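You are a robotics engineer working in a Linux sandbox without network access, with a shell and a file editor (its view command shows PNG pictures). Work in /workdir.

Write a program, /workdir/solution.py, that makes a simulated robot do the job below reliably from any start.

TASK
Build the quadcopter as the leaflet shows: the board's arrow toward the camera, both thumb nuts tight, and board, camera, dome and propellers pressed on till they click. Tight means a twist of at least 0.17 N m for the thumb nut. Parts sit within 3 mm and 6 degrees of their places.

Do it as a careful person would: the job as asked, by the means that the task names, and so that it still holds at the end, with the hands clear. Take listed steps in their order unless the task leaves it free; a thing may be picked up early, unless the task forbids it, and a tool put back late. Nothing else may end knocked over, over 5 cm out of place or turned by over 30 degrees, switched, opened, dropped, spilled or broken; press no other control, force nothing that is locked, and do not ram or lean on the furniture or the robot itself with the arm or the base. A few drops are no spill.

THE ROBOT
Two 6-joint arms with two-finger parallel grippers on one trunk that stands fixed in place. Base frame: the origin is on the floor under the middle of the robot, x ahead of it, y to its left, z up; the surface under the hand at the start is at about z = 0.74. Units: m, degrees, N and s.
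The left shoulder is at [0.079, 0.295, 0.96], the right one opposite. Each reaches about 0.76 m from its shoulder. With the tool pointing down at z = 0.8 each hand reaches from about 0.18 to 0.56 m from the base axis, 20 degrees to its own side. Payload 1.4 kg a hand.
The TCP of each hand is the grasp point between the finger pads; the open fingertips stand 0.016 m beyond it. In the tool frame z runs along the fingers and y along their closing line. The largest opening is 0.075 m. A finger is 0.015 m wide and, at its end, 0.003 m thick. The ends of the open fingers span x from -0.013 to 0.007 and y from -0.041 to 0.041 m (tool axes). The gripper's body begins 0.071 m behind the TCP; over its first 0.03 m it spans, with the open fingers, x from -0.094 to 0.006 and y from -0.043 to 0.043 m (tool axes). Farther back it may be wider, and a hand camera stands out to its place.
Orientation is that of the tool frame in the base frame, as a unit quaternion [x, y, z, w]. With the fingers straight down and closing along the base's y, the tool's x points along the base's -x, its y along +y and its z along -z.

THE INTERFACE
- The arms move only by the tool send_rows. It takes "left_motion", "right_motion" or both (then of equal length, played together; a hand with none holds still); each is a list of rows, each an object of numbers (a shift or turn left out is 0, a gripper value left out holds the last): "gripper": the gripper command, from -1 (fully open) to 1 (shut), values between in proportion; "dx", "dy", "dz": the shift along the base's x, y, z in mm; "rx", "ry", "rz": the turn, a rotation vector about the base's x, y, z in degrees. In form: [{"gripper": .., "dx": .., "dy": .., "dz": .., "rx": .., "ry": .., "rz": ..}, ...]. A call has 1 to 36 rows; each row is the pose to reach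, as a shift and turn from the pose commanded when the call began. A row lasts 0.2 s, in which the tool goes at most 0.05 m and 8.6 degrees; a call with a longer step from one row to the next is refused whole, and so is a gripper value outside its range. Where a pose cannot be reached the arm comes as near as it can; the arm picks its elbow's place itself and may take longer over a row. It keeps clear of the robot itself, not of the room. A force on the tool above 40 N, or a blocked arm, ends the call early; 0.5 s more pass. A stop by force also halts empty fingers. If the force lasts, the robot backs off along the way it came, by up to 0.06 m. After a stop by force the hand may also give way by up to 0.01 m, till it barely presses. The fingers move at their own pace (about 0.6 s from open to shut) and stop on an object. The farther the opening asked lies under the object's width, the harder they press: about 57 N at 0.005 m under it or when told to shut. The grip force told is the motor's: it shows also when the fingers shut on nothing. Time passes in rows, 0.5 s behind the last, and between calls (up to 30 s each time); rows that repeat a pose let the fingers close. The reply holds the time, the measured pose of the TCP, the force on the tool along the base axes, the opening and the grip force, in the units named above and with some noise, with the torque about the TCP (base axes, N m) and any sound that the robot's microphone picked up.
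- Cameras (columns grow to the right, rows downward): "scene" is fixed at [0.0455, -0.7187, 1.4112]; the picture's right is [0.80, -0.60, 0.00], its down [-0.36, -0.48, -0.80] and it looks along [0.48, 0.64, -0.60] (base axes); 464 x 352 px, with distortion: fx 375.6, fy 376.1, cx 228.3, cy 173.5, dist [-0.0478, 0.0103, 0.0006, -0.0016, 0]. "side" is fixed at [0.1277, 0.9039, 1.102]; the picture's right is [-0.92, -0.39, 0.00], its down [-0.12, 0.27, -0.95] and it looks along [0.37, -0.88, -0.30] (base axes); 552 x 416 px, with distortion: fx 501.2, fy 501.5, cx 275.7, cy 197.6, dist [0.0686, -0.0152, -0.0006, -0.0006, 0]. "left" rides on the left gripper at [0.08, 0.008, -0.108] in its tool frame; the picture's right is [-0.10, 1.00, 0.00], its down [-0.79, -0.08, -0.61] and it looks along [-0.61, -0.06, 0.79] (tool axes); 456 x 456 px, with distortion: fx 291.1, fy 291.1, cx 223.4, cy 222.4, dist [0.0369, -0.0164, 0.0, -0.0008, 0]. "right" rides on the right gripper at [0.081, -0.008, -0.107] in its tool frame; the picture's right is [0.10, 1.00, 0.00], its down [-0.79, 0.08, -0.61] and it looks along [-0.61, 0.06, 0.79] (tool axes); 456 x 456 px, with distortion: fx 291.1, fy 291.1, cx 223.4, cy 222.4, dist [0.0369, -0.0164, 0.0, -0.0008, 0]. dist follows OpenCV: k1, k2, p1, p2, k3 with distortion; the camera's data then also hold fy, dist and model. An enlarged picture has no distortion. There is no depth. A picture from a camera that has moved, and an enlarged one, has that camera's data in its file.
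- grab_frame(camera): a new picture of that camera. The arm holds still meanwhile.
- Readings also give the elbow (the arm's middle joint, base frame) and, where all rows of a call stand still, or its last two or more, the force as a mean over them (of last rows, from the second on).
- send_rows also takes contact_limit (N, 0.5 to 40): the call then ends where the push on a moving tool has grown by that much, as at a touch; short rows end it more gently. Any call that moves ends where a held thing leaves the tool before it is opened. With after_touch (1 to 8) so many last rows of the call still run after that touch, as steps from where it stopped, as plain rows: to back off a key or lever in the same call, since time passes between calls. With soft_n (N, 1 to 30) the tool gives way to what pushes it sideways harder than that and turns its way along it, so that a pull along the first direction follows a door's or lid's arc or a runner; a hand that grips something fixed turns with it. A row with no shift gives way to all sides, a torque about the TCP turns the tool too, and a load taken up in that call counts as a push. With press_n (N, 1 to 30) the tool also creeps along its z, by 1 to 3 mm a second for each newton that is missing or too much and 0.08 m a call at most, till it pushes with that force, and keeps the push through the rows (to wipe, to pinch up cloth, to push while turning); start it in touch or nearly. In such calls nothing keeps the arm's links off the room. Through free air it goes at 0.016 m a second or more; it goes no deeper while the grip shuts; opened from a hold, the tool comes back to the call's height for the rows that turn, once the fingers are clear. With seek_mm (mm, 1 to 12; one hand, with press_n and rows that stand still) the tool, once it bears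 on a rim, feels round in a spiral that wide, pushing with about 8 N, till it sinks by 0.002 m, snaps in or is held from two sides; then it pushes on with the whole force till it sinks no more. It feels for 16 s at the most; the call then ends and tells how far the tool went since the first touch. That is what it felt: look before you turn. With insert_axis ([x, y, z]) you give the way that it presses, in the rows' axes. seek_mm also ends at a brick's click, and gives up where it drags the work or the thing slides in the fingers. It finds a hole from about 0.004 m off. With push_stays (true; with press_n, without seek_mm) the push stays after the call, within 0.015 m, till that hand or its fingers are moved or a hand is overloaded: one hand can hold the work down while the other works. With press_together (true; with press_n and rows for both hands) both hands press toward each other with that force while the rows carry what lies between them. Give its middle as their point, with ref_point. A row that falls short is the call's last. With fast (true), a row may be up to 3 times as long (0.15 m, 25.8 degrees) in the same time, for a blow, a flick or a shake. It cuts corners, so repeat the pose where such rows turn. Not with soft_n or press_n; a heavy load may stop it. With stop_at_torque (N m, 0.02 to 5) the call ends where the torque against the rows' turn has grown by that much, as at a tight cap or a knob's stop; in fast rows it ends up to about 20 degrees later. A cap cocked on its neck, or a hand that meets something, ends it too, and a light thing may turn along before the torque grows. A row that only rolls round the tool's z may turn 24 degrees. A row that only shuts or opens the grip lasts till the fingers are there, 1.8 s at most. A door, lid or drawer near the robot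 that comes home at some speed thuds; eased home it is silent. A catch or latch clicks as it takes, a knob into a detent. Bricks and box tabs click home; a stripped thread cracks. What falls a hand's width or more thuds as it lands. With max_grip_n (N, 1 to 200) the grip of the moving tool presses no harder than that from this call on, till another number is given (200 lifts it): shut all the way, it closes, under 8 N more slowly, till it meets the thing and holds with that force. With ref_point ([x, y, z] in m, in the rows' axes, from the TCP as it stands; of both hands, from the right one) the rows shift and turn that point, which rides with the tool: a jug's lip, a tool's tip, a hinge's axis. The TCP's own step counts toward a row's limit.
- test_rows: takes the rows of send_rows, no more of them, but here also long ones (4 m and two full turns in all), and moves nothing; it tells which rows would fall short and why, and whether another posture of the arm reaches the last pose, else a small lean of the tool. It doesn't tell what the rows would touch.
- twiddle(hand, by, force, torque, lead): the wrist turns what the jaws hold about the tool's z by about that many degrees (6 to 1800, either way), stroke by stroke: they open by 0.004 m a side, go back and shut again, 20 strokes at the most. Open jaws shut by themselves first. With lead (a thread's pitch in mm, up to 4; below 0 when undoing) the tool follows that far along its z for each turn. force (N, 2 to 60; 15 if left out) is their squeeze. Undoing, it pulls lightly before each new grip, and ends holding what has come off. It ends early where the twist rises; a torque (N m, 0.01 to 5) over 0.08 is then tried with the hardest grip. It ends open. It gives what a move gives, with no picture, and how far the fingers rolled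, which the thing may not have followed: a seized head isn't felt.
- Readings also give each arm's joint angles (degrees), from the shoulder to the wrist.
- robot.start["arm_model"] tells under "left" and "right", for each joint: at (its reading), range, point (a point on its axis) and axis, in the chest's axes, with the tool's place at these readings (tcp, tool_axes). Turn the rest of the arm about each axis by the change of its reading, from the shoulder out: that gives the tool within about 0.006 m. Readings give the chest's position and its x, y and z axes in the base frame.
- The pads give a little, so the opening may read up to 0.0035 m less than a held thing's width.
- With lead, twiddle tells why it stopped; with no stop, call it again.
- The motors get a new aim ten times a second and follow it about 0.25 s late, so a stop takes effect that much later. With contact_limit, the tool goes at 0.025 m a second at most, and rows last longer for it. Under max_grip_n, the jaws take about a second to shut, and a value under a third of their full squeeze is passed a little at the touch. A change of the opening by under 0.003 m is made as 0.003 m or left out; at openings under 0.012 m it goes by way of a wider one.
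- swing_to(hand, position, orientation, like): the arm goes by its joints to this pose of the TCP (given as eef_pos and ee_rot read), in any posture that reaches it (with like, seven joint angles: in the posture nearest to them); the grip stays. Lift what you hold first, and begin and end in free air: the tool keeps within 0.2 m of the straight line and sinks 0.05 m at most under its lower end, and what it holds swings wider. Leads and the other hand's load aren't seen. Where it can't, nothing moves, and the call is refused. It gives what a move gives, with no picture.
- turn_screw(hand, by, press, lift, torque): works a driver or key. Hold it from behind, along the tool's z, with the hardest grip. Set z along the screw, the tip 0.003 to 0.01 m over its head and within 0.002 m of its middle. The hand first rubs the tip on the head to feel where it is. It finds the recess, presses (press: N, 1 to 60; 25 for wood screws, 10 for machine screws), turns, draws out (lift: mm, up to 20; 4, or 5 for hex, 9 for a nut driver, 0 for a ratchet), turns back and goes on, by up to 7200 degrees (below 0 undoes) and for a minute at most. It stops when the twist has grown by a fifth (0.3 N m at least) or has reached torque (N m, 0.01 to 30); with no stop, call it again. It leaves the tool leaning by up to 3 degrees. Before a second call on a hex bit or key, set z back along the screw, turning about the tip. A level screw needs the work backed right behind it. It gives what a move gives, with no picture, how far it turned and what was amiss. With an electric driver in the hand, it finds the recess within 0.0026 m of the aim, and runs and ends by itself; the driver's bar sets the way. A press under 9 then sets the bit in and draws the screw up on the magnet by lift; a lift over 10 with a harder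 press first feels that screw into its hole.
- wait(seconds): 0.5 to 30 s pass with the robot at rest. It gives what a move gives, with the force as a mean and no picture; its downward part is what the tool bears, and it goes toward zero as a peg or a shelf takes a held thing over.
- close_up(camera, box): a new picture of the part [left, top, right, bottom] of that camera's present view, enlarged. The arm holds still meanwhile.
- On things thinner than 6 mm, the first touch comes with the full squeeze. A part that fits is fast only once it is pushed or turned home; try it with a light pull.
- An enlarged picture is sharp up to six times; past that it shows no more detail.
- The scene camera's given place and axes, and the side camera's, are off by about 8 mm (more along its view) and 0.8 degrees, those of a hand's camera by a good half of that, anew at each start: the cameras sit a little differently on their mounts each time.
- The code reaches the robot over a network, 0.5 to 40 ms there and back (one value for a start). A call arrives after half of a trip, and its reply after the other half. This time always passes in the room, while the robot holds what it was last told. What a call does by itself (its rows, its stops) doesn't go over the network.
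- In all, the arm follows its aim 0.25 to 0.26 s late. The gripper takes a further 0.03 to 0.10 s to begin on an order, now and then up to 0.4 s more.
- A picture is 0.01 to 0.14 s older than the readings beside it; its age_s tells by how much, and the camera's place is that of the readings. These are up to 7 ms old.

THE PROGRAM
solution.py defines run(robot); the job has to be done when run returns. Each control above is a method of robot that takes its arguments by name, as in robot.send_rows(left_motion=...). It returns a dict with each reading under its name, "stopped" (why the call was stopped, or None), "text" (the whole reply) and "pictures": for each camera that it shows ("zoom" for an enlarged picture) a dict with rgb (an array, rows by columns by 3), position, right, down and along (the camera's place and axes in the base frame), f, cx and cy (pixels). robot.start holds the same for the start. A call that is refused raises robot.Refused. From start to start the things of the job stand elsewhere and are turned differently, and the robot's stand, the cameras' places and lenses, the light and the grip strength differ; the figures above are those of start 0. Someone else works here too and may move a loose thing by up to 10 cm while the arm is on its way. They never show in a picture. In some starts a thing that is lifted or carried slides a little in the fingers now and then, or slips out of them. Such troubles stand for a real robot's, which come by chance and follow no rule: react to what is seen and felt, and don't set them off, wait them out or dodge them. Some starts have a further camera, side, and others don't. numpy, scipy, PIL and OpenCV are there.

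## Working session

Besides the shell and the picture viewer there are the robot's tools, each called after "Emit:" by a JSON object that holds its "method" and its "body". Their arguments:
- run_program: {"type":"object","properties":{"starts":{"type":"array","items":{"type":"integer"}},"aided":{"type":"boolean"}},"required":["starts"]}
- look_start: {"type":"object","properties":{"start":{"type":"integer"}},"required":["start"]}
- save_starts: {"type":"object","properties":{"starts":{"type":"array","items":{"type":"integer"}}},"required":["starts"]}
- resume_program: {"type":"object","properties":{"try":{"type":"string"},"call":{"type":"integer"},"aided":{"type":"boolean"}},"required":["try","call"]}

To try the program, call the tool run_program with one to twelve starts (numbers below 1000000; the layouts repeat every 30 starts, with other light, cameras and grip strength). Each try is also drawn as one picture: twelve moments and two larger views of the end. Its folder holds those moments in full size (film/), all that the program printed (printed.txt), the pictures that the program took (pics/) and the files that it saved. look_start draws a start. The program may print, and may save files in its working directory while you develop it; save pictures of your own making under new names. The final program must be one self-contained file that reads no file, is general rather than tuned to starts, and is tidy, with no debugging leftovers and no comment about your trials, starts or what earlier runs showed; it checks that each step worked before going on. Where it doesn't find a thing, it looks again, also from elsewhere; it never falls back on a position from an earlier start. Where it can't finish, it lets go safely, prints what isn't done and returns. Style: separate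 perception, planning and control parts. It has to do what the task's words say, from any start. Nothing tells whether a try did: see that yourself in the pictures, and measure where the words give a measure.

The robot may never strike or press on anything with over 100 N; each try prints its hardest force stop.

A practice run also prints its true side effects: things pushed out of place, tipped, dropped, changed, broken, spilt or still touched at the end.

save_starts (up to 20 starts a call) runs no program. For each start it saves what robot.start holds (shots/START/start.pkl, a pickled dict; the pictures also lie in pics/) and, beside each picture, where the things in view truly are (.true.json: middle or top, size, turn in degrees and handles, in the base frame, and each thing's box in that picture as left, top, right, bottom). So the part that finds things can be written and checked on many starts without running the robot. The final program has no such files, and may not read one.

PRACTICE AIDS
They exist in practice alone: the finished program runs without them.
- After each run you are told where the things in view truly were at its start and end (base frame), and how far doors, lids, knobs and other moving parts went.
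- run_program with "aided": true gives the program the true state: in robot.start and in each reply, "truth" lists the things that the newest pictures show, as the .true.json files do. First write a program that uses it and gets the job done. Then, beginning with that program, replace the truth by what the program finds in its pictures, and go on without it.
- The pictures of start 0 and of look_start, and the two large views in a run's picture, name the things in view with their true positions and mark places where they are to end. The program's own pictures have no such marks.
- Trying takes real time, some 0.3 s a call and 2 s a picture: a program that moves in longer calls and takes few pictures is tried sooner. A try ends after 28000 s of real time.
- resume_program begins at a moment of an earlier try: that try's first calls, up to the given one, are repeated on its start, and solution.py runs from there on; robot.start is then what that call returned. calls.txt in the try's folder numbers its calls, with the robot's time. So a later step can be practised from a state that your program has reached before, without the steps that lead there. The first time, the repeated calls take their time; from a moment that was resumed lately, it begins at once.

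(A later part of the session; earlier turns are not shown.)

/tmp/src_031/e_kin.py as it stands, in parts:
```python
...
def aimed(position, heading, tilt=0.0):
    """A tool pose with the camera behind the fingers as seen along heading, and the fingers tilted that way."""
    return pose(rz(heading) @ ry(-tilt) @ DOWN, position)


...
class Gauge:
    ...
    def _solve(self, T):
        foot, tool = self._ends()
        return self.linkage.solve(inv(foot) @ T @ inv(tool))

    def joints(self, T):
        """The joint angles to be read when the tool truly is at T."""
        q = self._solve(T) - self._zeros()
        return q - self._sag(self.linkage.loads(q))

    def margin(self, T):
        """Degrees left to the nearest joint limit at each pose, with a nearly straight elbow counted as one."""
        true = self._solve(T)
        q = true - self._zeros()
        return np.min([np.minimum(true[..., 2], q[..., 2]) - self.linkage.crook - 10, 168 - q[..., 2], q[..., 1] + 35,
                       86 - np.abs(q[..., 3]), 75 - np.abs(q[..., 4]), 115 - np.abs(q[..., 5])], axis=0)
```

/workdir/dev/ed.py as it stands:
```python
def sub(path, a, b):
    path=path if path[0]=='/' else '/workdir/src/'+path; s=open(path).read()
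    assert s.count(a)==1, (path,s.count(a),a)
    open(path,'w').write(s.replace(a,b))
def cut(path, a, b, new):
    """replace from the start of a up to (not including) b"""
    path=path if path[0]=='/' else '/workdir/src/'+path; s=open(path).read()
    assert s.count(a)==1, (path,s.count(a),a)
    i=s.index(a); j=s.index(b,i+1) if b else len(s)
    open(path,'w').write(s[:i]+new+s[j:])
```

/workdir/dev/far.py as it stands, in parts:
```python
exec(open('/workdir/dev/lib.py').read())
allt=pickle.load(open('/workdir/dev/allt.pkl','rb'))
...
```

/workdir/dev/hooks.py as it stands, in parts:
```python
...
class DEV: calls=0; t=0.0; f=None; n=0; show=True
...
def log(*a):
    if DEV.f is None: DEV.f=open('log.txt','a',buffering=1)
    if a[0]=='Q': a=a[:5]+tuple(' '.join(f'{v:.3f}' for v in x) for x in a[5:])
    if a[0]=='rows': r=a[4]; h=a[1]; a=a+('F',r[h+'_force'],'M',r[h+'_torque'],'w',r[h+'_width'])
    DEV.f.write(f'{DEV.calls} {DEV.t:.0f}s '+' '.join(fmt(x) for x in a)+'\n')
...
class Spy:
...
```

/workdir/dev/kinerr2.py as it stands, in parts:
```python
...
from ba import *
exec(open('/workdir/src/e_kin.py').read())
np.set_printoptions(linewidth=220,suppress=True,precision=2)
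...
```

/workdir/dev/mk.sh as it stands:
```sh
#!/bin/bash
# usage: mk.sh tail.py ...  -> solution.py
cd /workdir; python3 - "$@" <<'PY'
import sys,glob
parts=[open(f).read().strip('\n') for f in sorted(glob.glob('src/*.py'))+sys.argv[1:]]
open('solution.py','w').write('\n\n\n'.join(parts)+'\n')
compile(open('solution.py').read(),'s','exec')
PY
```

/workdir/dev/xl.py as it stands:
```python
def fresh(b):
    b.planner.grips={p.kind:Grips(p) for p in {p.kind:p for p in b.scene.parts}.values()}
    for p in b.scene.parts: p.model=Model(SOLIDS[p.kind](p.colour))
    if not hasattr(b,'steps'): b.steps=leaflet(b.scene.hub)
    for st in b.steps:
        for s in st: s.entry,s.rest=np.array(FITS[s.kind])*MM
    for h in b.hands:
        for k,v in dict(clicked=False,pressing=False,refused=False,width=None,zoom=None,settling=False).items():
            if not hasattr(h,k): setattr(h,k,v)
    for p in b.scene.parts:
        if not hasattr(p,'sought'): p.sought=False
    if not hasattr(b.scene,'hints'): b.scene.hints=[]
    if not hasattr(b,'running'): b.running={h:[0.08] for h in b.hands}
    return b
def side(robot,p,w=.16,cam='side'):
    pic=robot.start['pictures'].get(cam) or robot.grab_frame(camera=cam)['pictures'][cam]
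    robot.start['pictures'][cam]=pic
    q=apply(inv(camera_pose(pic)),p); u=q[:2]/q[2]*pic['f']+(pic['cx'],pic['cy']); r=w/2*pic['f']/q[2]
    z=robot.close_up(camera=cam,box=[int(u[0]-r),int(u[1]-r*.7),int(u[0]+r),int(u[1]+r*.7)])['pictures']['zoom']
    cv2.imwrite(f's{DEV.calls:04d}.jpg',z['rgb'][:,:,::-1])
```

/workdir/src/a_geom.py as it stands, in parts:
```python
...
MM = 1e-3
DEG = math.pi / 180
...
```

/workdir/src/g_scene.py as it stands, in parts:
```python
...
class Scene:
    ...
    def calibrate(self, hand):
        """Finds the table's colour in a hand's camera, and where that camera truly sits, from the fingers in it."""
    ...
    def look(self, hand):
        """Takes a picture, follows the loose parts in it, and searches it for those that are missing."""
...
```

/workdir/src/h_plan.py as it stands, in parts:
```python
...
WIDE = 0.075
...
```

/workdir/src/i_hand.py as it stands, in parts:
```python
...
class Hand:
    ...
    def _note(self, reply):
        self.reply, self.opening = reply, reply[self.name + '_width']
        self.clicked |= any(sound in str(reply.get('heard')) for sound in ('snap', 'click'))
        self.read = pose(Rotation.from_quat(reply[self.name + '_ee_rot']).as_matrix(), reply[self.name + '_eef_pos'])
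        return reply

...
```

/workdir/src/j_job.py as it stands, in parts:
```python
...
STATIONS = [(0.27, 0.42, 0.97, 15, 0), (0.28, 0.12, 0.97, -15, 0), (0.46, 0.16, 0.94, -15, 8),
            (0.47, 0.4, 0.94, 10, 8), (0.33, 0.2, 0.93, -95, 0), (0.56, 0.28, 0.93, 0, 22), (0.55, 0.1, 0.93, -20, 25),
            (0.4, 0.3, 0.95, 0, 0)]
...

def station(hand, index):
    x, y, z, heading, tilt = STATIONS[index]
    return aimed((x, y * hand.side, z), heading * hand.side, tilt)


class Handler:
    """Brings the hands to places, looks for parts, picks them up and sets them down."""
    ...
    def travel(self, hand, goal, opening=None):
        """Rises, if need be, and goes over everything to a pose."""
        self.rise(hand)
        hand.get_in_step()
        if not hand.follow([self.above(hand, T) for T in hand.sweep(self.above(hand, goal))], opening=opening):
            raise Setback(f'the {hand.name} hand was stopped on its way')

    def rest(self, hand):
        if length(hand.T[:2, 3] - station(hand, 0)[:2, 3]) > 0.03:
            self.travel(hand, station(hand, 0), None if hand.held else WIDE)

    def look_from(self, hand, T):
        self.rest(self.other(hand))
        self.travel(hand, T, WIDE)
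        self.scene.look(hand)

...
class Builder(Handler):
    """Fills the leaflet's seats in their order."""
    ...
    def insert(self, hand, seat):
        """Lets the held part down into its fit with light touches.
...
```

View /workdir/v/a.png

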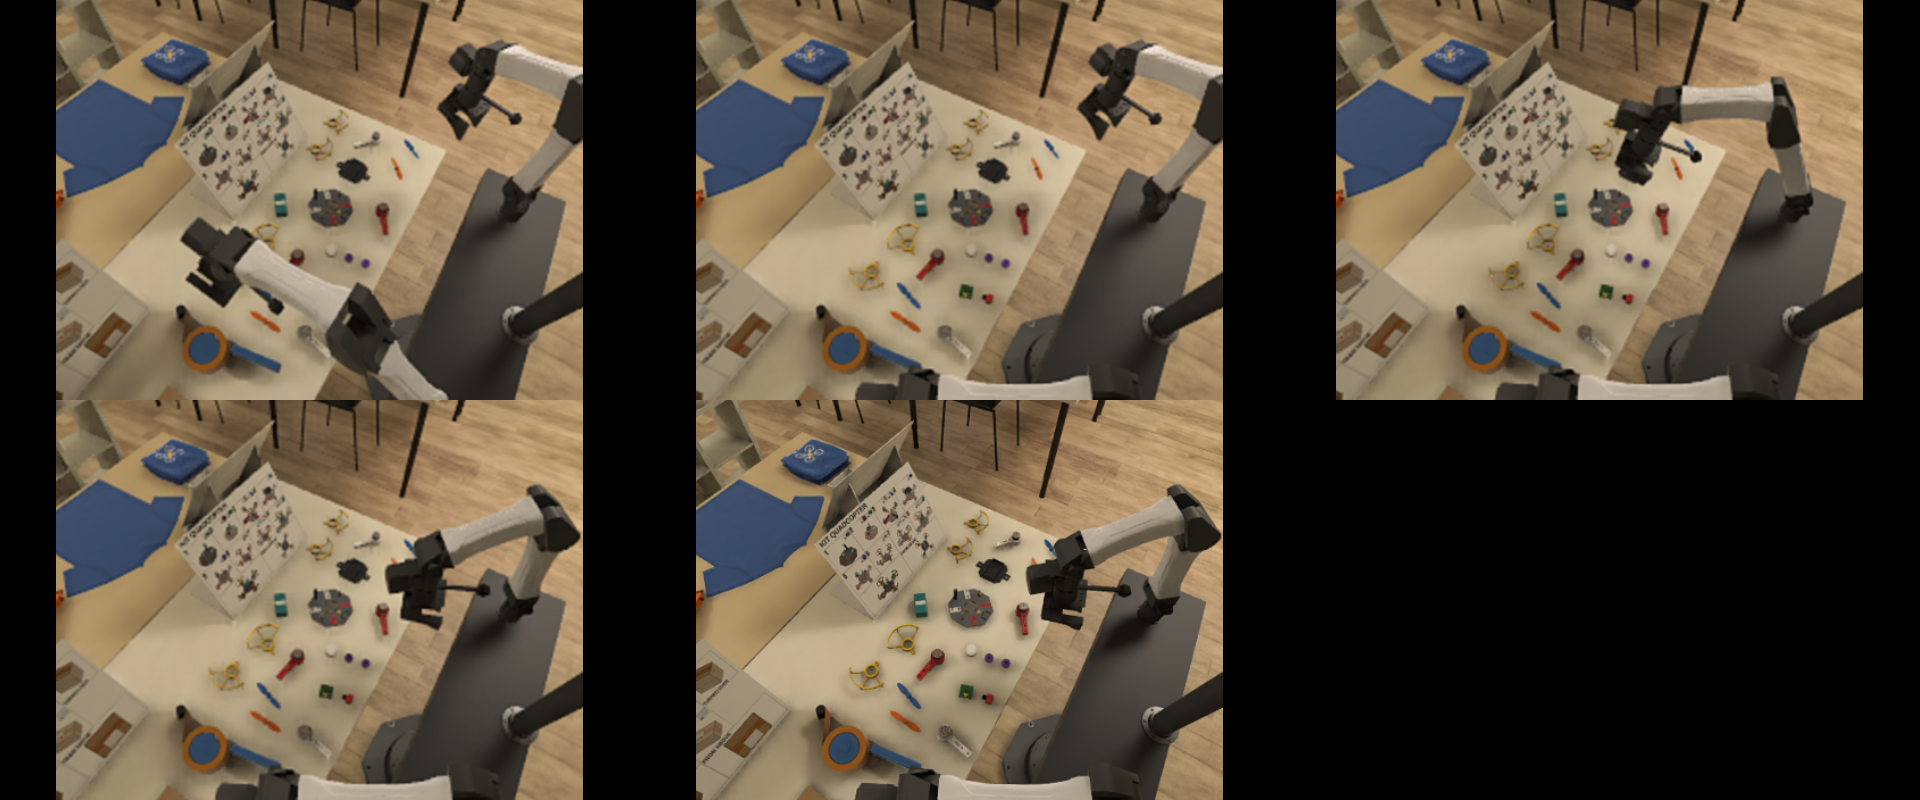

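```bash
cd /workdir; cat > /tmp/x.py <<'E'
def run(robot):
    b=Builder(Spy(robot)); DEV.show=True
    l,r=b.hands
    b.rest(l)
    for h in (r,):
        b.travel(h,station(h,2),WIDE); b.scene.calibrate(h)
        for i in (2,1,7,3,2): b.look_from(h,station(h,i))
        log('ERR',h.gauge.error/np.r_[[MM]*3,[DEG]*12,[MM]*3,[DEG]*3,[MM]*3,[DEG]*3])
        for fast in (0,1):
          for j3 in (50,40,33,28,24,20):
            for x in np.arange(.45,.7,.001):
                T=aimed((x,-.1,.93),20,25)
                if h.gauge.joints(T)[2]<j3: break
            if fast: b.travel(h,station(h,2),WIDE)
            try: b.travel(h,T,WIDE)
            except Setback as e: log('SETBACK',e)
            log('GOAL',fast,j3,h.gauge.joints(T),h.gauge._solve(T),'JOINTS',h.reply['right_joint angles'],h.angles)
            for k in range(2):
                rep=h._note(b.hands[0].robot.wait(seconds=.5)); log('WAIT',rep['right_joint angles'],h.angles)
            st=[p.state for p in b.scene.parts]
            b.scene.look(h)
            for p,s in zip(b.scene.parts,st):
                if s=='loose': p.state=s
E
dev/mk.sh dev/hooks.py dev/xl.py /tmp/x.py
```

```text
(no output)
```

Emit:
{"method": "run_program", "body": {"starts": [83,84]}}

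```text
start 83: the program ran to its end; ended at 113 s after 84 calls; force stops 0; side effects: none; picture: runs/037_start83/film.png
truly, at the start (base frame, m): quadcopter hub middle [0.538, -0.114, 0.773], turned -92.0 degrees; motor arm middle [0.374, -0.159, 0.765], turned -59.0 degrees; rotor guard middle [0.691, -0.298, 0.754], turned -171.0 degrees; motor arm middle [0.538, 0.119, 0.765], turned -97.0 degrees; rotor guard middle [0.645, 0.093, 0.754], turned -22.0 degrees; motor arm middle [0.37, 0.265, 0.765], turned -10.0 degrees; rotor guard middle [0.672, 0.233, 0.754], turned 97.0 degrees; motor arm middle [0.56, -0.419, 0.765], turned -124.0 degrees; rotor guard middle [0.705, -0.447, 0.754], turned -157.0 degrees; top plate middle [0.547, -0.285, 0.748], turned 0.0 degrees; flight battery middle [0.675, -0.034, 0.755], turned -141.0 degrees; kit propeller middle [0.422, -0.372, 0.748], turned -48.0 degrees; kit propeller middle [0.542, 0.223, 0.748], turned -14.0 degrees; kit propeller middle [0.51, 0.286, 0.748], turned -2.0 degrees; kit propeller middle [0.412, -0.482, 0.748], turned 144.0 degrees; control board middle [0.412, 0.131, 0.745], turned -162.0 degrees
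truly, at the end (base frame, m): quadcopter hub middle [0.538, -0.114, 0.773], turned -92.0 degrees; motor arm middle [0.374, -0.159, 0.765], turned -59.0 degrees; rotor guard middle [0.691, -0.298, 0.754], turned -171.0 degrees; motor arm middle [0.538, 0.119, 0.765], turned -97.0 degrees; rotor guard middle [0.645, 0.093, 0.754], turned -22.0 degrees; motor arm middle [0.37, 0.265, 0.765], turned -10.0 degrees; rotor guard middle [0.672, 0.233, 0.754], turned 97.0 degrees; motor arm middle [0.56, -0.419, 0.765], turned -124.0 degrees; rotor guard middle [0.705, -0.447, 0.754], turned -157.0 degrees; top plate middle [0.547, -0.285, 0.748], turned 0.0 degrees; flight battery middle [0.675, -0.034, 0.755], turned -141.0 degrees; kit propeller middle [0.422, -0.372, 0.748], turned -48.0 degrees; kit propeller middle [0.542, 0.223, 0.748], turned -14.0 degrees; kit propeller middle [0.51, 0.286, 0.748], turned -2.0 degrees; kit propeller middle [0.412, -0.482, 0.748], turned 144.0 degrees; control board middle [0.412, 0.131, 0.745], turned -162.0 degrees

start 84: the program ran to its end; ended at 122 s after 90 calls; force stops 0; side effects: none; picture: runs/037_start84/film.png
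truly, at the start (base frame, m): quadcopter hub middle [0.456, 0.058, 0.773], turned -89.0 degrees; motor arm middle [0.253, -0.18, 0.765], turned -85.0 degrees; rotor guard middle [0.578, -0.185, 0.754], turned -94.0 degrees; motor arm middle [0.262, 0.27, 0.765], turned 109.0 degrees; rotor guard middle [0.551, 0.263, 0.754], turned 87.0 degrees; motor arm middle [0.374, 0.315, 0.765], turned 167.0 degrees; rotor guard middle [0.551, 0.386, 0.754], turned 97.0 degrees; motor arm middle [0.427, -0.23, 0.765], turned -93.0 degrees; rotor guard middle [0.73, -0.318, 0.754], turned 151.0 degrees; top plate middle [0.44, -0.1, 0.748], turned 0.0 degrees; flight battery middle [0.596, 0.152, 0.755], turned -119.0 degrees; kit propeller middle [0.334, -0.272, 0.748], turned -11.0 degrees; kit propeller middle [0.273, 0.106, 0.748], turned -29.0 degrees; kit propeller middle [0.31, 0.403, 0.748], turned -18.0 degrees; kit propeller middle [0.422, -0.366, 0.748], turned 0.0 degrees; control board middle [0.276, 0.008, 0.745], turned -15.0 degrees
truly, at the end (base frame, m): quadcopter hub middle [0.456, 0.058, 0.773], turned -89.0 degrees; motor arm middle [0.253, -0.18, 0.765], turned -85.0 degrees; rotor guard middle [0.578, -0.185, 0.754], turned -94.0 degrees; motor arm middle [0.262, 0.27, 0.765], turned 109.0 degrees; rotor guard middle [0.551, 0.263, 0.754], turned 87.0 degrees; motor arm middle [0.374, 0.315, 0.765], turned 167.0 degrees; rotor guard middle [0.551, 0.386, 0.754], turned 97.0 degrees; motor arm middle [0.427, -0.23, 0.765], turned -93.0 degrees; rotor guard middle [0.73, -0.318, 0.754], turned 151.0 degrees; top plate middle [0.44, -0.1, 0.748], turned 0.0 degrees; flight battery middle [0.596, 0.152, 0.755], turned -119.0 degrees; kit propeller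 middle [0.334, -0.272, 0.748], turned -11.0 degrees; kit propeller middle [0.273, 0.106, 0.748], turned -29.0 degrees; kit propeller middle [0.31, 0.403, 0.748], turned -18.0 degrees; kit propeller middle [0.422, -0.366, 0.748], turned 0.0 degrees; control board middle [0.276, 0.008, 0.745], turned -15.0 degrees
```

```bash
cd /workdir; for s in 83 84; do grep -E "ERR|GOAL|WAIT|SETBACK|follow right (teal|yellow)|stopped=s|out of" runs/037_start$s/log.txt | awk '/ERR/{f=1} f' | awk '{if($3=="follow"){if(last==$1)next; last=$1} print}' | cut -c1-200; echo; done
```

```text
29 29s ERR [-31.41  -5.53  -2.01  -0.2   -0.46   0.93  -0.12  -1.32  -3.31   1.96   2.78   0.06   0.02   0.45   1.06  -0.15   0.32  -0.92  -0.17  -0.     0.05   0.38  -0.05  -0.09   0.     0.03  -0.  
30 32s GOAL 0 50 [22.09 47.94 49.57 61.55 -0.85  0.06] [22.09 48.56 48.38 58.42  1.12  2.84] JOINTS [22.0, 47.4, 0.0, 49.6, 61.5, 88.9, -0.1] [22.   47.51 49.43 61.61 -1.01  0.01]
31 34s WAIT [22.0, 47.4, 0.0, 49.8, 61.4, 89.0, -0.1] [21.99 47.29 50.09 61.17 -1.01  0.  ]
32 34s WAIT [22.0, 47.4, 0.0, 49.9, 61.4, 89.0, -0.1] [22.   47.3  50.1  61.15 -1.03 -0.11]
33 34s follow right teal battery 1.00 2.39 0.89 53.00 2.49 [ 0.56  1.08 -0.83  0.06 -0.03  0.03]
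34 38s GOAL 0 40 [21.58 53.33 39.85 66.01 -1.16 -0.34] [21.58 53.87 38.5  63.08  0.64  2.26] JOINTS [21.7, 53.9, 0.0, 38.4, 66.8, 88.9, -0.2] [21.72 54.14 37.93 67.08 -1.1  -0.24]
35 39s WAIT [21.7, 53.8, 0.0, 38.6, 66.5, 89.0, -0.3] [21.75 53.83 38.6  66.51 -0.94 -0.24]
36 40s WAIT [21.7, 53.8, 0.0, 38.6, 66.5, 89.0, -0.3] [21.75 53.82 38.65 66.48 -0.94 -0.24]
37 40s follow right teal battery 1.00 2.35 0.90 53.40 1.03 [-0.53 -0.33 -0.25  0.14 -0.01 -0.05]
38 45s GOAL 0 33 [21.17 57.5  31.98 69.6  -1.14 -0.55] [21.17 58.15 30.2  67.01  0.72  2.13] JOINTS [21.2, 58.5, 0.0, 30.0, 71.1, 88.9, -0.6] [21.2  58.25 30.52 70.78 -1.1  -0.63]
39 46s WAIT [21.2, 58.5, 0.0, 30.5, 71.0, 88.9, -0.6] [21.24 58.66 30.16 71.21 -1.05 -0.58]
40 47s WAIT [21.2, 58.8, 0.0, 29.9, 71.3, 88.9, -0.6] [21.24 58.92 29.63 71.47 -1.05 -0.58]
41 47s follow right teal battery 1.00 2.28 0.90 53.80 1.91 [ 0.93 -0.13  0.44  0.07  0.01  0.04]
42 52s GOAL 0 28 [21.05 60.24 26.41 72.27 -1.21 -0.56] [21.05 61.12 23.71 70.47  0.59  2.13] JOINTS [21.1, 62.1, 0.0, 24.6, 74.0, 88.8, -0.6] [21.06 62.51 23.93 74.39 -1.23 -0.6 ]
43 53s WAIT [21.1, 62.5, 0.0, 24.2, 73.9, 88.8, -0.6] [21.08 62.79 23.68 74.15 -1.07 -0.6 ]
44 54s WAIT [21.1, 62.5, 0.0, 24.2, 73.9, 88.8, -0.6] [21.08 62.79 23.68 74.15 -1.07 -0.6 ]
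45 54s follow right teal battery 1.00 2.29 0.89 53.40 41.71 [ 4.14 -1.23  3.04  0.07 -0.04 -0.01]
46 59s GOAL 0 24 [20.95 62.72 21.4  74.78 -1.3  -0.65] [20.95 63.67 18.65 73.    0.47  2.04] JOINTS [21.0, 64.3, 0.0, 19.1, 77.0, 88.7, -0.6] [21.01 64.94 17.86 77.65 -1.3  -0.65]
47 60s WAIT [21.0, 64.6, 0.0, 18.5, 76.8, 88.7, -0.6] [21.05 64.24 19.31 76.33 -1.3  -0.61]
48 61s WAIT [21.0, 64.6, 0.0, 18.5, 76.8, 88.7, -0.6] [21.04 64.16 19.46 76.26 -1.3  -0.62]
49 61s follow right teal battery 1.00 3.04 0.90 53.40 5.71 [ 1.83 -0.44  0.95  0.01 -0.02 -0.02]
51 64s GOAL 0 20 [20.92 64.69 17.27 76.83 -1.31 -0.61] [20.92 65.69 13.77 75.76  0.41  2.07] JOINTS [21.1, 64.7, 0.0, 15.2, 76.5, 88.8, -0.6] [21.1  64.9  14.91 76.63 -1.28 -0.65]
52 65s WAIT [20.9, 63.8, 0.0, 16.3, 76.2, 88.7, -0.6] [20.97 63.51 16.82 75.88 -1.25 -0.56]
53 66s WAIT [20.9, 64.4, 0.0, 16.2, 77.0, 88.7, -0.6] [20.94 63.83 17.41 76.37 -1.27 -0.55]
54 66s follow right teal battery 1.00 2.85 0.03 54.40 0.50 [ 0.62 -0.02  0.31 -0.02 -0.01  0.24]
56 73s GOAL 1 50 [22.01 47.85 49.69 61.42 -0.85  0.35] [22.01 48.77 46.16 60.35  0.87  3.03] JOINTS [22.0, 47.6, 0.0, 49.8, 61.5, 89.2, 0.5] [22.02 47.56 49.85 61.39 -0.85  0.47]
57 74s WAIT [22.0, 47.6, 0.0, 49.8, 61.5, 89.1, 0.5] [22.   47.75 49.53 61.64 -0.85  0.59]
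58 75s WAIT [22.0, 47.6, 0.0, 49.8, 61.5, 89.1, 0.5] [22.01 47.71 49.6  61.61 -0.85  0.6 ]
59 75s follow right teal battery 1.00 36.79 0.90 53.00 0.70 [-8.08  4.93 -0.59  0.13  0.05  0.48]
61 81s GOAL 1 40 [21.44 53.31 39.76 65.98 -1.09 -0.29] [21.44 54.28 36.12 64.98  0.63  2.4 ] JOINTS [21.3, 53.1, 0.0, 39.6, 66.5, 88.8, -0.3] [21.33 53.08 39.59 66.49 -1.17 -0.25]
62 82s WAIT [21.3, 53.1, 0.0, 39.5, 66.5, 88.8, -0.3] [21.29 53.24 39.28 66.64 -1.19 -0.29]
63 83s WAIT [21.3, 53.1, 0.0, 39.5, 66.5, 88.8, -0.3] [21.29 53.24 39.28 66.64 -1.19 -0.29]
64 83s follow right teal battery 1.00 3.22 0.90 54.40 0.15 [ 0.24 -0.15 -0.36  0.09  0.03 -0.05]
66 88s GOAL 1 33 [21.18 56.87 32.99 69.16 -1.21 -0.51] [21.18 57.86 29.35 68.17  0.51  2.17] JOINTS [21.2, 59.1, 0.0, 28.6, 71.8, 88.9, -0.6] [21.17 59.22 28.45 71.87 -1.09 -0.55]
67 89s WAIT [21.1, 59.2, 0.0, 28.5, 71.7, 88.9, -0.6] [21.13 59.26 28.26 71.78 -1.18 -0.57]
68 90s WAIT [21.1, 59.1, 0.0, 28.5, 71.7, 88.9, -0.6] [21.13 59.18 28.41 71.71 -1.18 -0.57]
69 90s follow right teal battery 1.00 2.81 0.90 54.40 0.81 [ 0.77 -0.26  0.09  0.07  0.02  0.25]
71 95s GOAL 1 28 [21.05 60.39 25.97 72.55 -1.27 -0.57] [21.05 61.47 21.85 71.98  0.42  2.11] JOINTS [21.1, 61.8, 0.0, 24.9, 74.3, 88.6, -0.5] [21.12 62.06 24.33 74.63 -1.34 -0.41]
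72 96s WAIT [21.1, 63.2, 0.0, 23.9, 73.6, 88.6, -0.5] [21.12 63.04 24.13 73.51 -1.41 -0.51]
73 97s WAIT [21.1, 63.2, 0.0, 24.3, 73.6, 88.6, -0.5] [21.11 63.52 23.6  74.02 -1.49 -0.49]
74 97s follow right teal battery 1.00 2.66 0.90 54.40 30.88 [ 3.97 -1.16  2.09  0.08  0.01  0.03]
76 103s GOAL 1 24 [20.97 62.32 22.03 74.5  -1.33 -0.56] [20.97 63.51 17.8  73.97  0.35  2.12] JOINTS [20.9, 65.8, 0.0, 17.1, 78.4, 88.5, -0.5] [20.99 67.37 13.77 80.12 -1.42 -0.5 ]
77 104s WAIT [20.9, 66.2, 0.0, 16.5, 77.5, 88.5, -0.5] [20.95 66.95 14.93 78.3  -1.49 -0.57]
78 106s WAIT [20.9, 66.2, 0.0, 16.8, 77.5, 88.5, -0.5] [20.95 65.59 18.01 76.82 -1.52 -0.55]
79 106s follow right teal battery 1.00 3.11 0.91 53.40 0.86 [-1.    0.2  -0.06  0.02 -0.04 -0.06]
81 110s GOAL 1 20 [20.88 64.5  17.73 76.64 -1.39 -0.66] [20.88 65.76 13.77 75.82  0.3   2.02] JOINTS [20.9, 61.4, 0.0, 23.9, 74.1, 88.6, -0.6] [20.91 61.44 23.88 74.05 -1.48 -0.62]
82 111s WAIT [20.9, 63.7, 0.0, 22.8, 74.3, 88.6, -0.6] [20.89 63.9  22.38 74.53 -1.38 -0.63]
83 112s WAIT [20.9, 63.7, 0.0, 22.8, 74.2, 88.6, -0.6] [20.87 63.63 22.9  74.14 -1.48 -0.63]
84 112s follow right teal battery 1.00 2.71 0.90 53.40 8.63 [ 2.12 -0.54  1.08  0.04 -0.04  0.11]

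32 28s ERR [-19.53  -7.98  -2.44   0.13  -0.08   0.52  -0.48  -1.08  -3.12   1.61   1.22   0.04   0.03   0.41   1.06   0.1    0.49  -0.58  -0.2    0.05  -0.01   0.32   0.21   0.09  -0.01  -0.    -0.09
33 32s GOAL 0 50 [22.89 48.01 49.61 61.38  0.11  1.93] [22.89 48.03 48.67 58.42  1.72  3.15] JOINTS [23.0, 47.8, 0.0, 49.8, 61.4, 90.0, 2.1] [23.   47.74 49.97 61.28 -0.05  2.04]
34 33s WAIT [23.0, 47.8, 0.0, 49.8, 61.4, 90.1, 2.1] [23.05 47.75 49.89 61.36  0.07  2.06]
35 34s WAIT [23.0, 47.8, 0.0, 49.8, 61.4, 90.1, 2.1] [23.05 47.75 49.89 61.36  0.07  2.06]
36 34s follow right yellow guard 0.61 4.04 0.79 235.60 1.71 [-0.9  -0.44 -0.68  0.16  0.07  0.18]
38 39s GOAL 0 40 [22.34 53.69 39.33 66.04 -0.19  1.41] [22.34 53.65 38.29 63.23  1.32  2.52] JOINTS [22.6, 53.5, 0.0, 39.1, 65.9, 90.0, 1.5] [22.6  53.72 38.65 66.17 -0.02  1.49]
39 40s WAIT [22.6, 53.5, 0.0, 39.0, 65.8, 90.1, 1.5] [22.63 53.53 38.85 65.93  0.03  1.49]
40 41s WAIT [22.6, 53.5, 0.0, 39.0, 65.8, 90.1, 1.5] [22.62 53.5  38.93 65.88  0.03  1.48]
41 41s follow right yellow guard 0.36 3.50 0.79 166.40 4.63 [ 1.34  0.73  0.13  0.29  0.23 -0.01]
42 47s GOAL 0 33 [21.98 57.28 32.56 69.18 -0.2   1.14] [21.98 57.31 31.15 66.63  1.4   2.32] JOINTS [21.8, 57.2, 0.0, 32.2, 68.9, 89.7, 0.9] [21.8  57.34 32.05 69.02 -0.38  0.88]
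43 48s WAIT [21.9, 57.3, 0.0, 32.5, 68.9, 89.8, 0.9] [21.85 57.07 32.97 68.62 -0.3   0.91]
44 49s WAIT [21.9, 57.3, 0.0, 32.5, 68.9, 89.8, 0.9] [21.85 57.07 32.97 68.62 -0.3   0.91]
45 49s follow right yellow guard 0.33 3.24 0.79 171.00 5.19 [-0.25  1.42  0.58  0.29  0.11  0.21]
47 54s GOAL 0 28 [21.89 59.66 27.79 71.49 -0.27  1.03] [21.89 59.82 25.67 69.58  1.32  2.23] JOINTS [21.9, 60.3, 0.0, 26.2, 72.3, 89.9, 1.2] [21.89 60.21 26.31 72.17 -0.12  1.17]
48 55s WAIT [22.0, 60.2, 0.0, 26.9, 72.3, 89.9, 1.2] [21.97 60.44 26.46 72.5  -0.14  1.15]
49 56s WAIT [22.0, 60.2, 0.0, 26.9, 72.3, 89.9, 1.2] [21.97 60.33 26.71 72.36 -0.14  1.16]
50 56s follow right yellow guard 0.37 3.20 0.80 190.20 14.76 [-1.56  2.05  0.93  0.39  0.18  0.23]
52 60s GOAL 0 24 [21.93 61.89 23.19 73.8  -0.31  1.06] [21.93 62.17 20.02 72.84  1.19  2.25] JOINTS [22.1, 64.3, 0.0, 20.9, 76.0, 89.8, 1.0] [22.1  64.24 21.01 75.9  -0.26  1.  ]
53 61s WAIT [22.0, 62.6, 0.0, 22.4, 74.2, 89.7, 0.9] [22.   62.61 22.35 74.19 -0.24  0.95]
54 62s WAIT [22.0, 62.6, 0.0, 22.4, 74.2, 89.7, 0.9] [22.   62.56 22.47 74.12 -0.24  0.95]
55 62s follow right yellow guard 0.36 3.19 0.80 201.20 72.75 [-2.96  4.83  2.22  0.57  0.16  0.28]
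56 66s GOAL 0 20 [21.9  64.93 16.98 76.98 -0.28  1.03] [21.9  65.23 13.76 76.07  1.2   2.22] JOINTS [21.9, 64.5, 0.0, 16.5, 76.5, 89.7, 1.2] [21.87 65.06 15.51 77.02 -0.27  1.14]
57 67s WAIT [21.9, 64.3, 0.0, 17.6, 76.6, 89.7, 1.2] [21.86 64.42 17.39 76.75 -0.22  1.16]
58 68s WAIT [21.9, 64.3, 0.0, 17.2, 76.6, 89.7, 1.2] [21.86 64.13 17.53 76.41 -0.25  1.14]
59 68s follow right yellow guard 0.34 3.56 0.08 162.60 21.09 [-2.67 -1.56 -1.58 -0.15  0.39 -1.04]
61 75s GOAL 1 50 [23.02 47.93 49.69 61.42  0.21  1.98] [23.02 48.17 46.5  60.46  1.7   3.18] JOINTS [22.9, 47.9, 0.0, 51.5, 61.4, 90.1, 1.6] [22.89 47.99 51.3  61.55  0.15  1.59]
62 76s WAIT [22.9, 47.9, 0.0, 50.7, 61.4, 90.1, 1.6] [22.86 48.01 50.52 61.46  0.09  1.55]
63 77s WAIT [22.9, 47.9, 0.0, 50.6, 61.4, 90.1, 1.6] [22.83 47.85 50.8  61.2  -0.01  1.54]
64 77s follow right yellow guard 0.77 4.18 0.79 274.40 34.06 [ 1.62 -6.4  -1.2   0.08 -0.   -0.03]
66 84s GOAL 1 40 [22.42 53.65 39.19 66.24 -0.2   1.42] [22.42 53.92 35.94 65.32  1.29  2.59] JOINTS [22.4, 54.1, 0.0, 37.8, 66.9, 90.0, 1.3] [22.39 53.97 38.12 66.7  -0.05  1.18]
67 85s WAIT [22.4, 54.1, 0.0, 37.8, 66.9, 90.0, 1.3] [22.4  54.16 37.82 66.93 -0.07  1.19]
68 86s WAIT [22.4, 54.1, 0.0, 37.8, 66.9, 90.0, 1.3] [22.4  54.16 37.82 66.93 -0.07  1.19]
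69 86s follow right yellow guard 0.42 3.85 0.80 182.80 2.88 [ 0.48 -0.58 -0.83  0.28  0.25  0.25]
71 92s GOAL 1 33 [22.12 57.58 31.78 69.74 -0.35  1.08] [22.12 57.85 28.75 68.61  1.15  2.24] JOINTS [22.1, 61.2, 0.0, 25.5, 73.3, 89.6, 1.2] [22.07 60.98 25.98 73.07 -0.5   1.09]
72 94s WAIT [22.1, 62.5, 0.0, 25.0, 73.1, 89.5, 1.2] [22.1  62.41 25.15 73.05 -0.47  1.25]
73 94s WAIT [22.1, 62.4, 0.0, 25.5, 73.1, 89.5, 1.2] [22.09 62.62 25.11 73.26 -0.42  1.25]
74 94s follow right yellow guard 0.50 3.60 0.79 253.00 28.55 [-2.02  3.67  1.33  0.27 -0.04  0.05]
76 100s GOAL 1 28 [22.04 60.19 26.37 72.32 -0.4   1.17] [22.04 60.77 22.65 71.71  1.06  2.32] JOINTS [21.7, 60.8, 0.0, 25.6, 74.0, 89.3, 0.8] [21.63 60.99 25.3  74.19 -0.71  0.82]
77 101s WAIT [21.7, 62.5, 0.0, 24.4, 73.4, 89.4, 0.8] [21.72 62.26 24.82 73.08 -0.64  0.78]
78 102s WAIT [21.8, 61.4, 0.0, 25.7, 72.7, 89.6, 0.9] [21.81 61.61 25.24 72.98 -0.43  0.82]
79 102s follow right yellow guard 0.45 3.31 0.79 207.80 2.85 [-0.32  0.83  0.32  0.3  -0.05 -0.03]
81 109s GOAL 1 24 [22.04 61.92 22.84 74.04 -0.39  1.19] [22.04 62.47 18.63 73.95  1.07  2.33] JOINTS [21.9, 63.7, 0.0, 20.4, 76.0, 89.5, 0.8] [21.88 63.26 21.27 75.52 -0.47  0.78]
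82 110s WAIT [21.8, 64.4, 0.0, 19.8, 75.6, 89.5, 0.8] [21.81 65.3  17.99 76.63 -0.59  0.73]
83 111s WAIT [21.8, 64.4, 0.0, 19.8, 75.6, 89.5, 0.8] [21.81 65.3  17.99 76.63 -0.59  0.73]
84 111s follow right yellow guard 0.50 3.19 0.79 238.80 25.33 [-1.59  2.78  1.15  0.2  -0.15 -0.04]
86 117s GOAL 1 20 [22.03 64.04 18.41 76.27 -0.4   1.25] [22.03 64.65 13.76 76.6   1.04  2.38] JOINTS [22.2, 63.6, 0.0, 19.6, 76.3, 89.6, 1.6] [22.19 63.41 20.   76.03 -0.39  1.54]
87 118s WAIT [22.2, 65.6, 0.0, 17.3, 77.2, 89.6, 1.6] [22.15 65.66 17.16 77.2  -0.41  1.52]
88 119s WAIT [22.2, 65.5, 0.0, 18.4, 76.5, 89.6, 1.6] [22.18 65.67 17.95 76.65 -0.34  1.53]
89 119s follow right yellow guard 0.49 3.26 0.78 235.40 0.66 [-0.22 -0.47  0.35  0.18 -0.2  -0.01]
```

```bash
cd /workdir; python3 - <<'E'
import sys; sys.path.insert(0,'/workdir/dev')
from ed import *
sub('e_kin.py',"self.linkage.crook - 10,","self.linkage.crook - 18,")
sub('j_job.py','''def station(hand, index):
    x, y, z, heading, tilt = STATIONS[index]
    return aimed((x, y * hand.side, z), heading * hand.side, tilt)
''','''def station(hand, index):
    """The pose of a station, drawn in as far as the arm's reach asks."""
    x, y, z, heading, tilt = STATIONS[index]
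    poses = [aimed((x - back, y * hand.side, z), heading * hand.side, tilt) for back in np.arange(0, 0.08, 0.01)]
    return next((T for T in poses if hand.gauge.margin(T) > 8), max(poses, key=hand.gauge.margin))
''')
E
export OMP_NUM_THREADS=1 OPENBLAS_NUM_THREADS=1; python3 dev/far.py; cat dev/x_survey.py | head -5; tail -22 runs/035_start62/solution.py
```

```text
2 guard m=12 r=0.671 near=0.612 rel=-161 | battery m=-18 r=0.625 near=0.597 rel=161
6 guard m=-18 r=0.713 near=0.654 rel=166 | board m=15 r=0.630 near=0.605 rel=141
7 battery m=-18 r=0.641 near=0.609 rel=-153 | prop m=-18 r=0.714 near=0.705 rel=-92
8 battery m=-18 r=0.561 near=0.539 rel=8
9 guard m=10 r=0.672 near=0.613 rel=168
15 guard m=-18 r=0.728 near=0.669 rel=-152
20 battery m=0 r=0.593 near=0.560 rel=-150
23 guard m=10 r=0.672 near=0.613 rel=-145 | battery m=-18 r=0.670 near=0.644 rel=-164
24 guard m=0 r=0.681 near=0.622 rel=153
26 guard m=-18 r=0.752 near=0.693 rel=-176
import pickle
STATIONS=[(0.27,0.42,0.97,15,0),(0.47,0.43,0.94,10,8),(0.46,0.16,0.94,-15,8),(0.28,0.12,0.97,-15,0),(0.33,0.2,0.93,-95,0)]
def run(robot):
    H={h:Hand(robot,h) for h in HANDS}; log=[]
    def go(h,i):
    if not hasattr(b,'steps'): b.steps=leaflet(b.scene.hub)
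    for st in b.steps:
        for s in st: s.entry,s.rest=np.array(FITS[s.kind])*MM
    for h in b.hands:
        for k,v in dict(clicked=False,pressing=False,refused=False,width=None,zoom=None,settling=False).items():
            if not hasattr(h,k): setattr(h,k,v)
    for p in b.scene.parts:
        if not hasattr(p,'sought'): p.sought=False
    if not hasattr(b.scene,'hints'): b.scene.hints=[]
    if not hasattr(b,'running'): b.running={h:[0.08] for h in b.hands}
    return b
def side(robot,p,w=.16,cam='side'):
    pic=robot.start['pictures'].get(cam) or robot.grab_frame(camera=cam)['pictures'][cam]
    robot.start['pictures'][cam]=pic
    q=apply(inv(camera_pose(pic)),p); u=q[:2]/q[2]*pic['f']+(pic['cx'],pic['cy']); r=w/2*pic['f']/q[2]
    z=robot.close_up(camera=cam,box=[int(u[0]-r),int(u[1]-r*.7),int(u[0]+r),int(u[1]+r*.7)])['pictures']['zoom']
    cv2.imwrite(f's{DEV.calls:04d}.jpg',z['rgb'][:,:,::-1])


def run(robot):
    b=Builder(Spy(robot)); b.survey(); checkpoint(b)
    print('calls',DEV.calls,'unseen',[str(p) for p in b.scene.those('unseen')])
```

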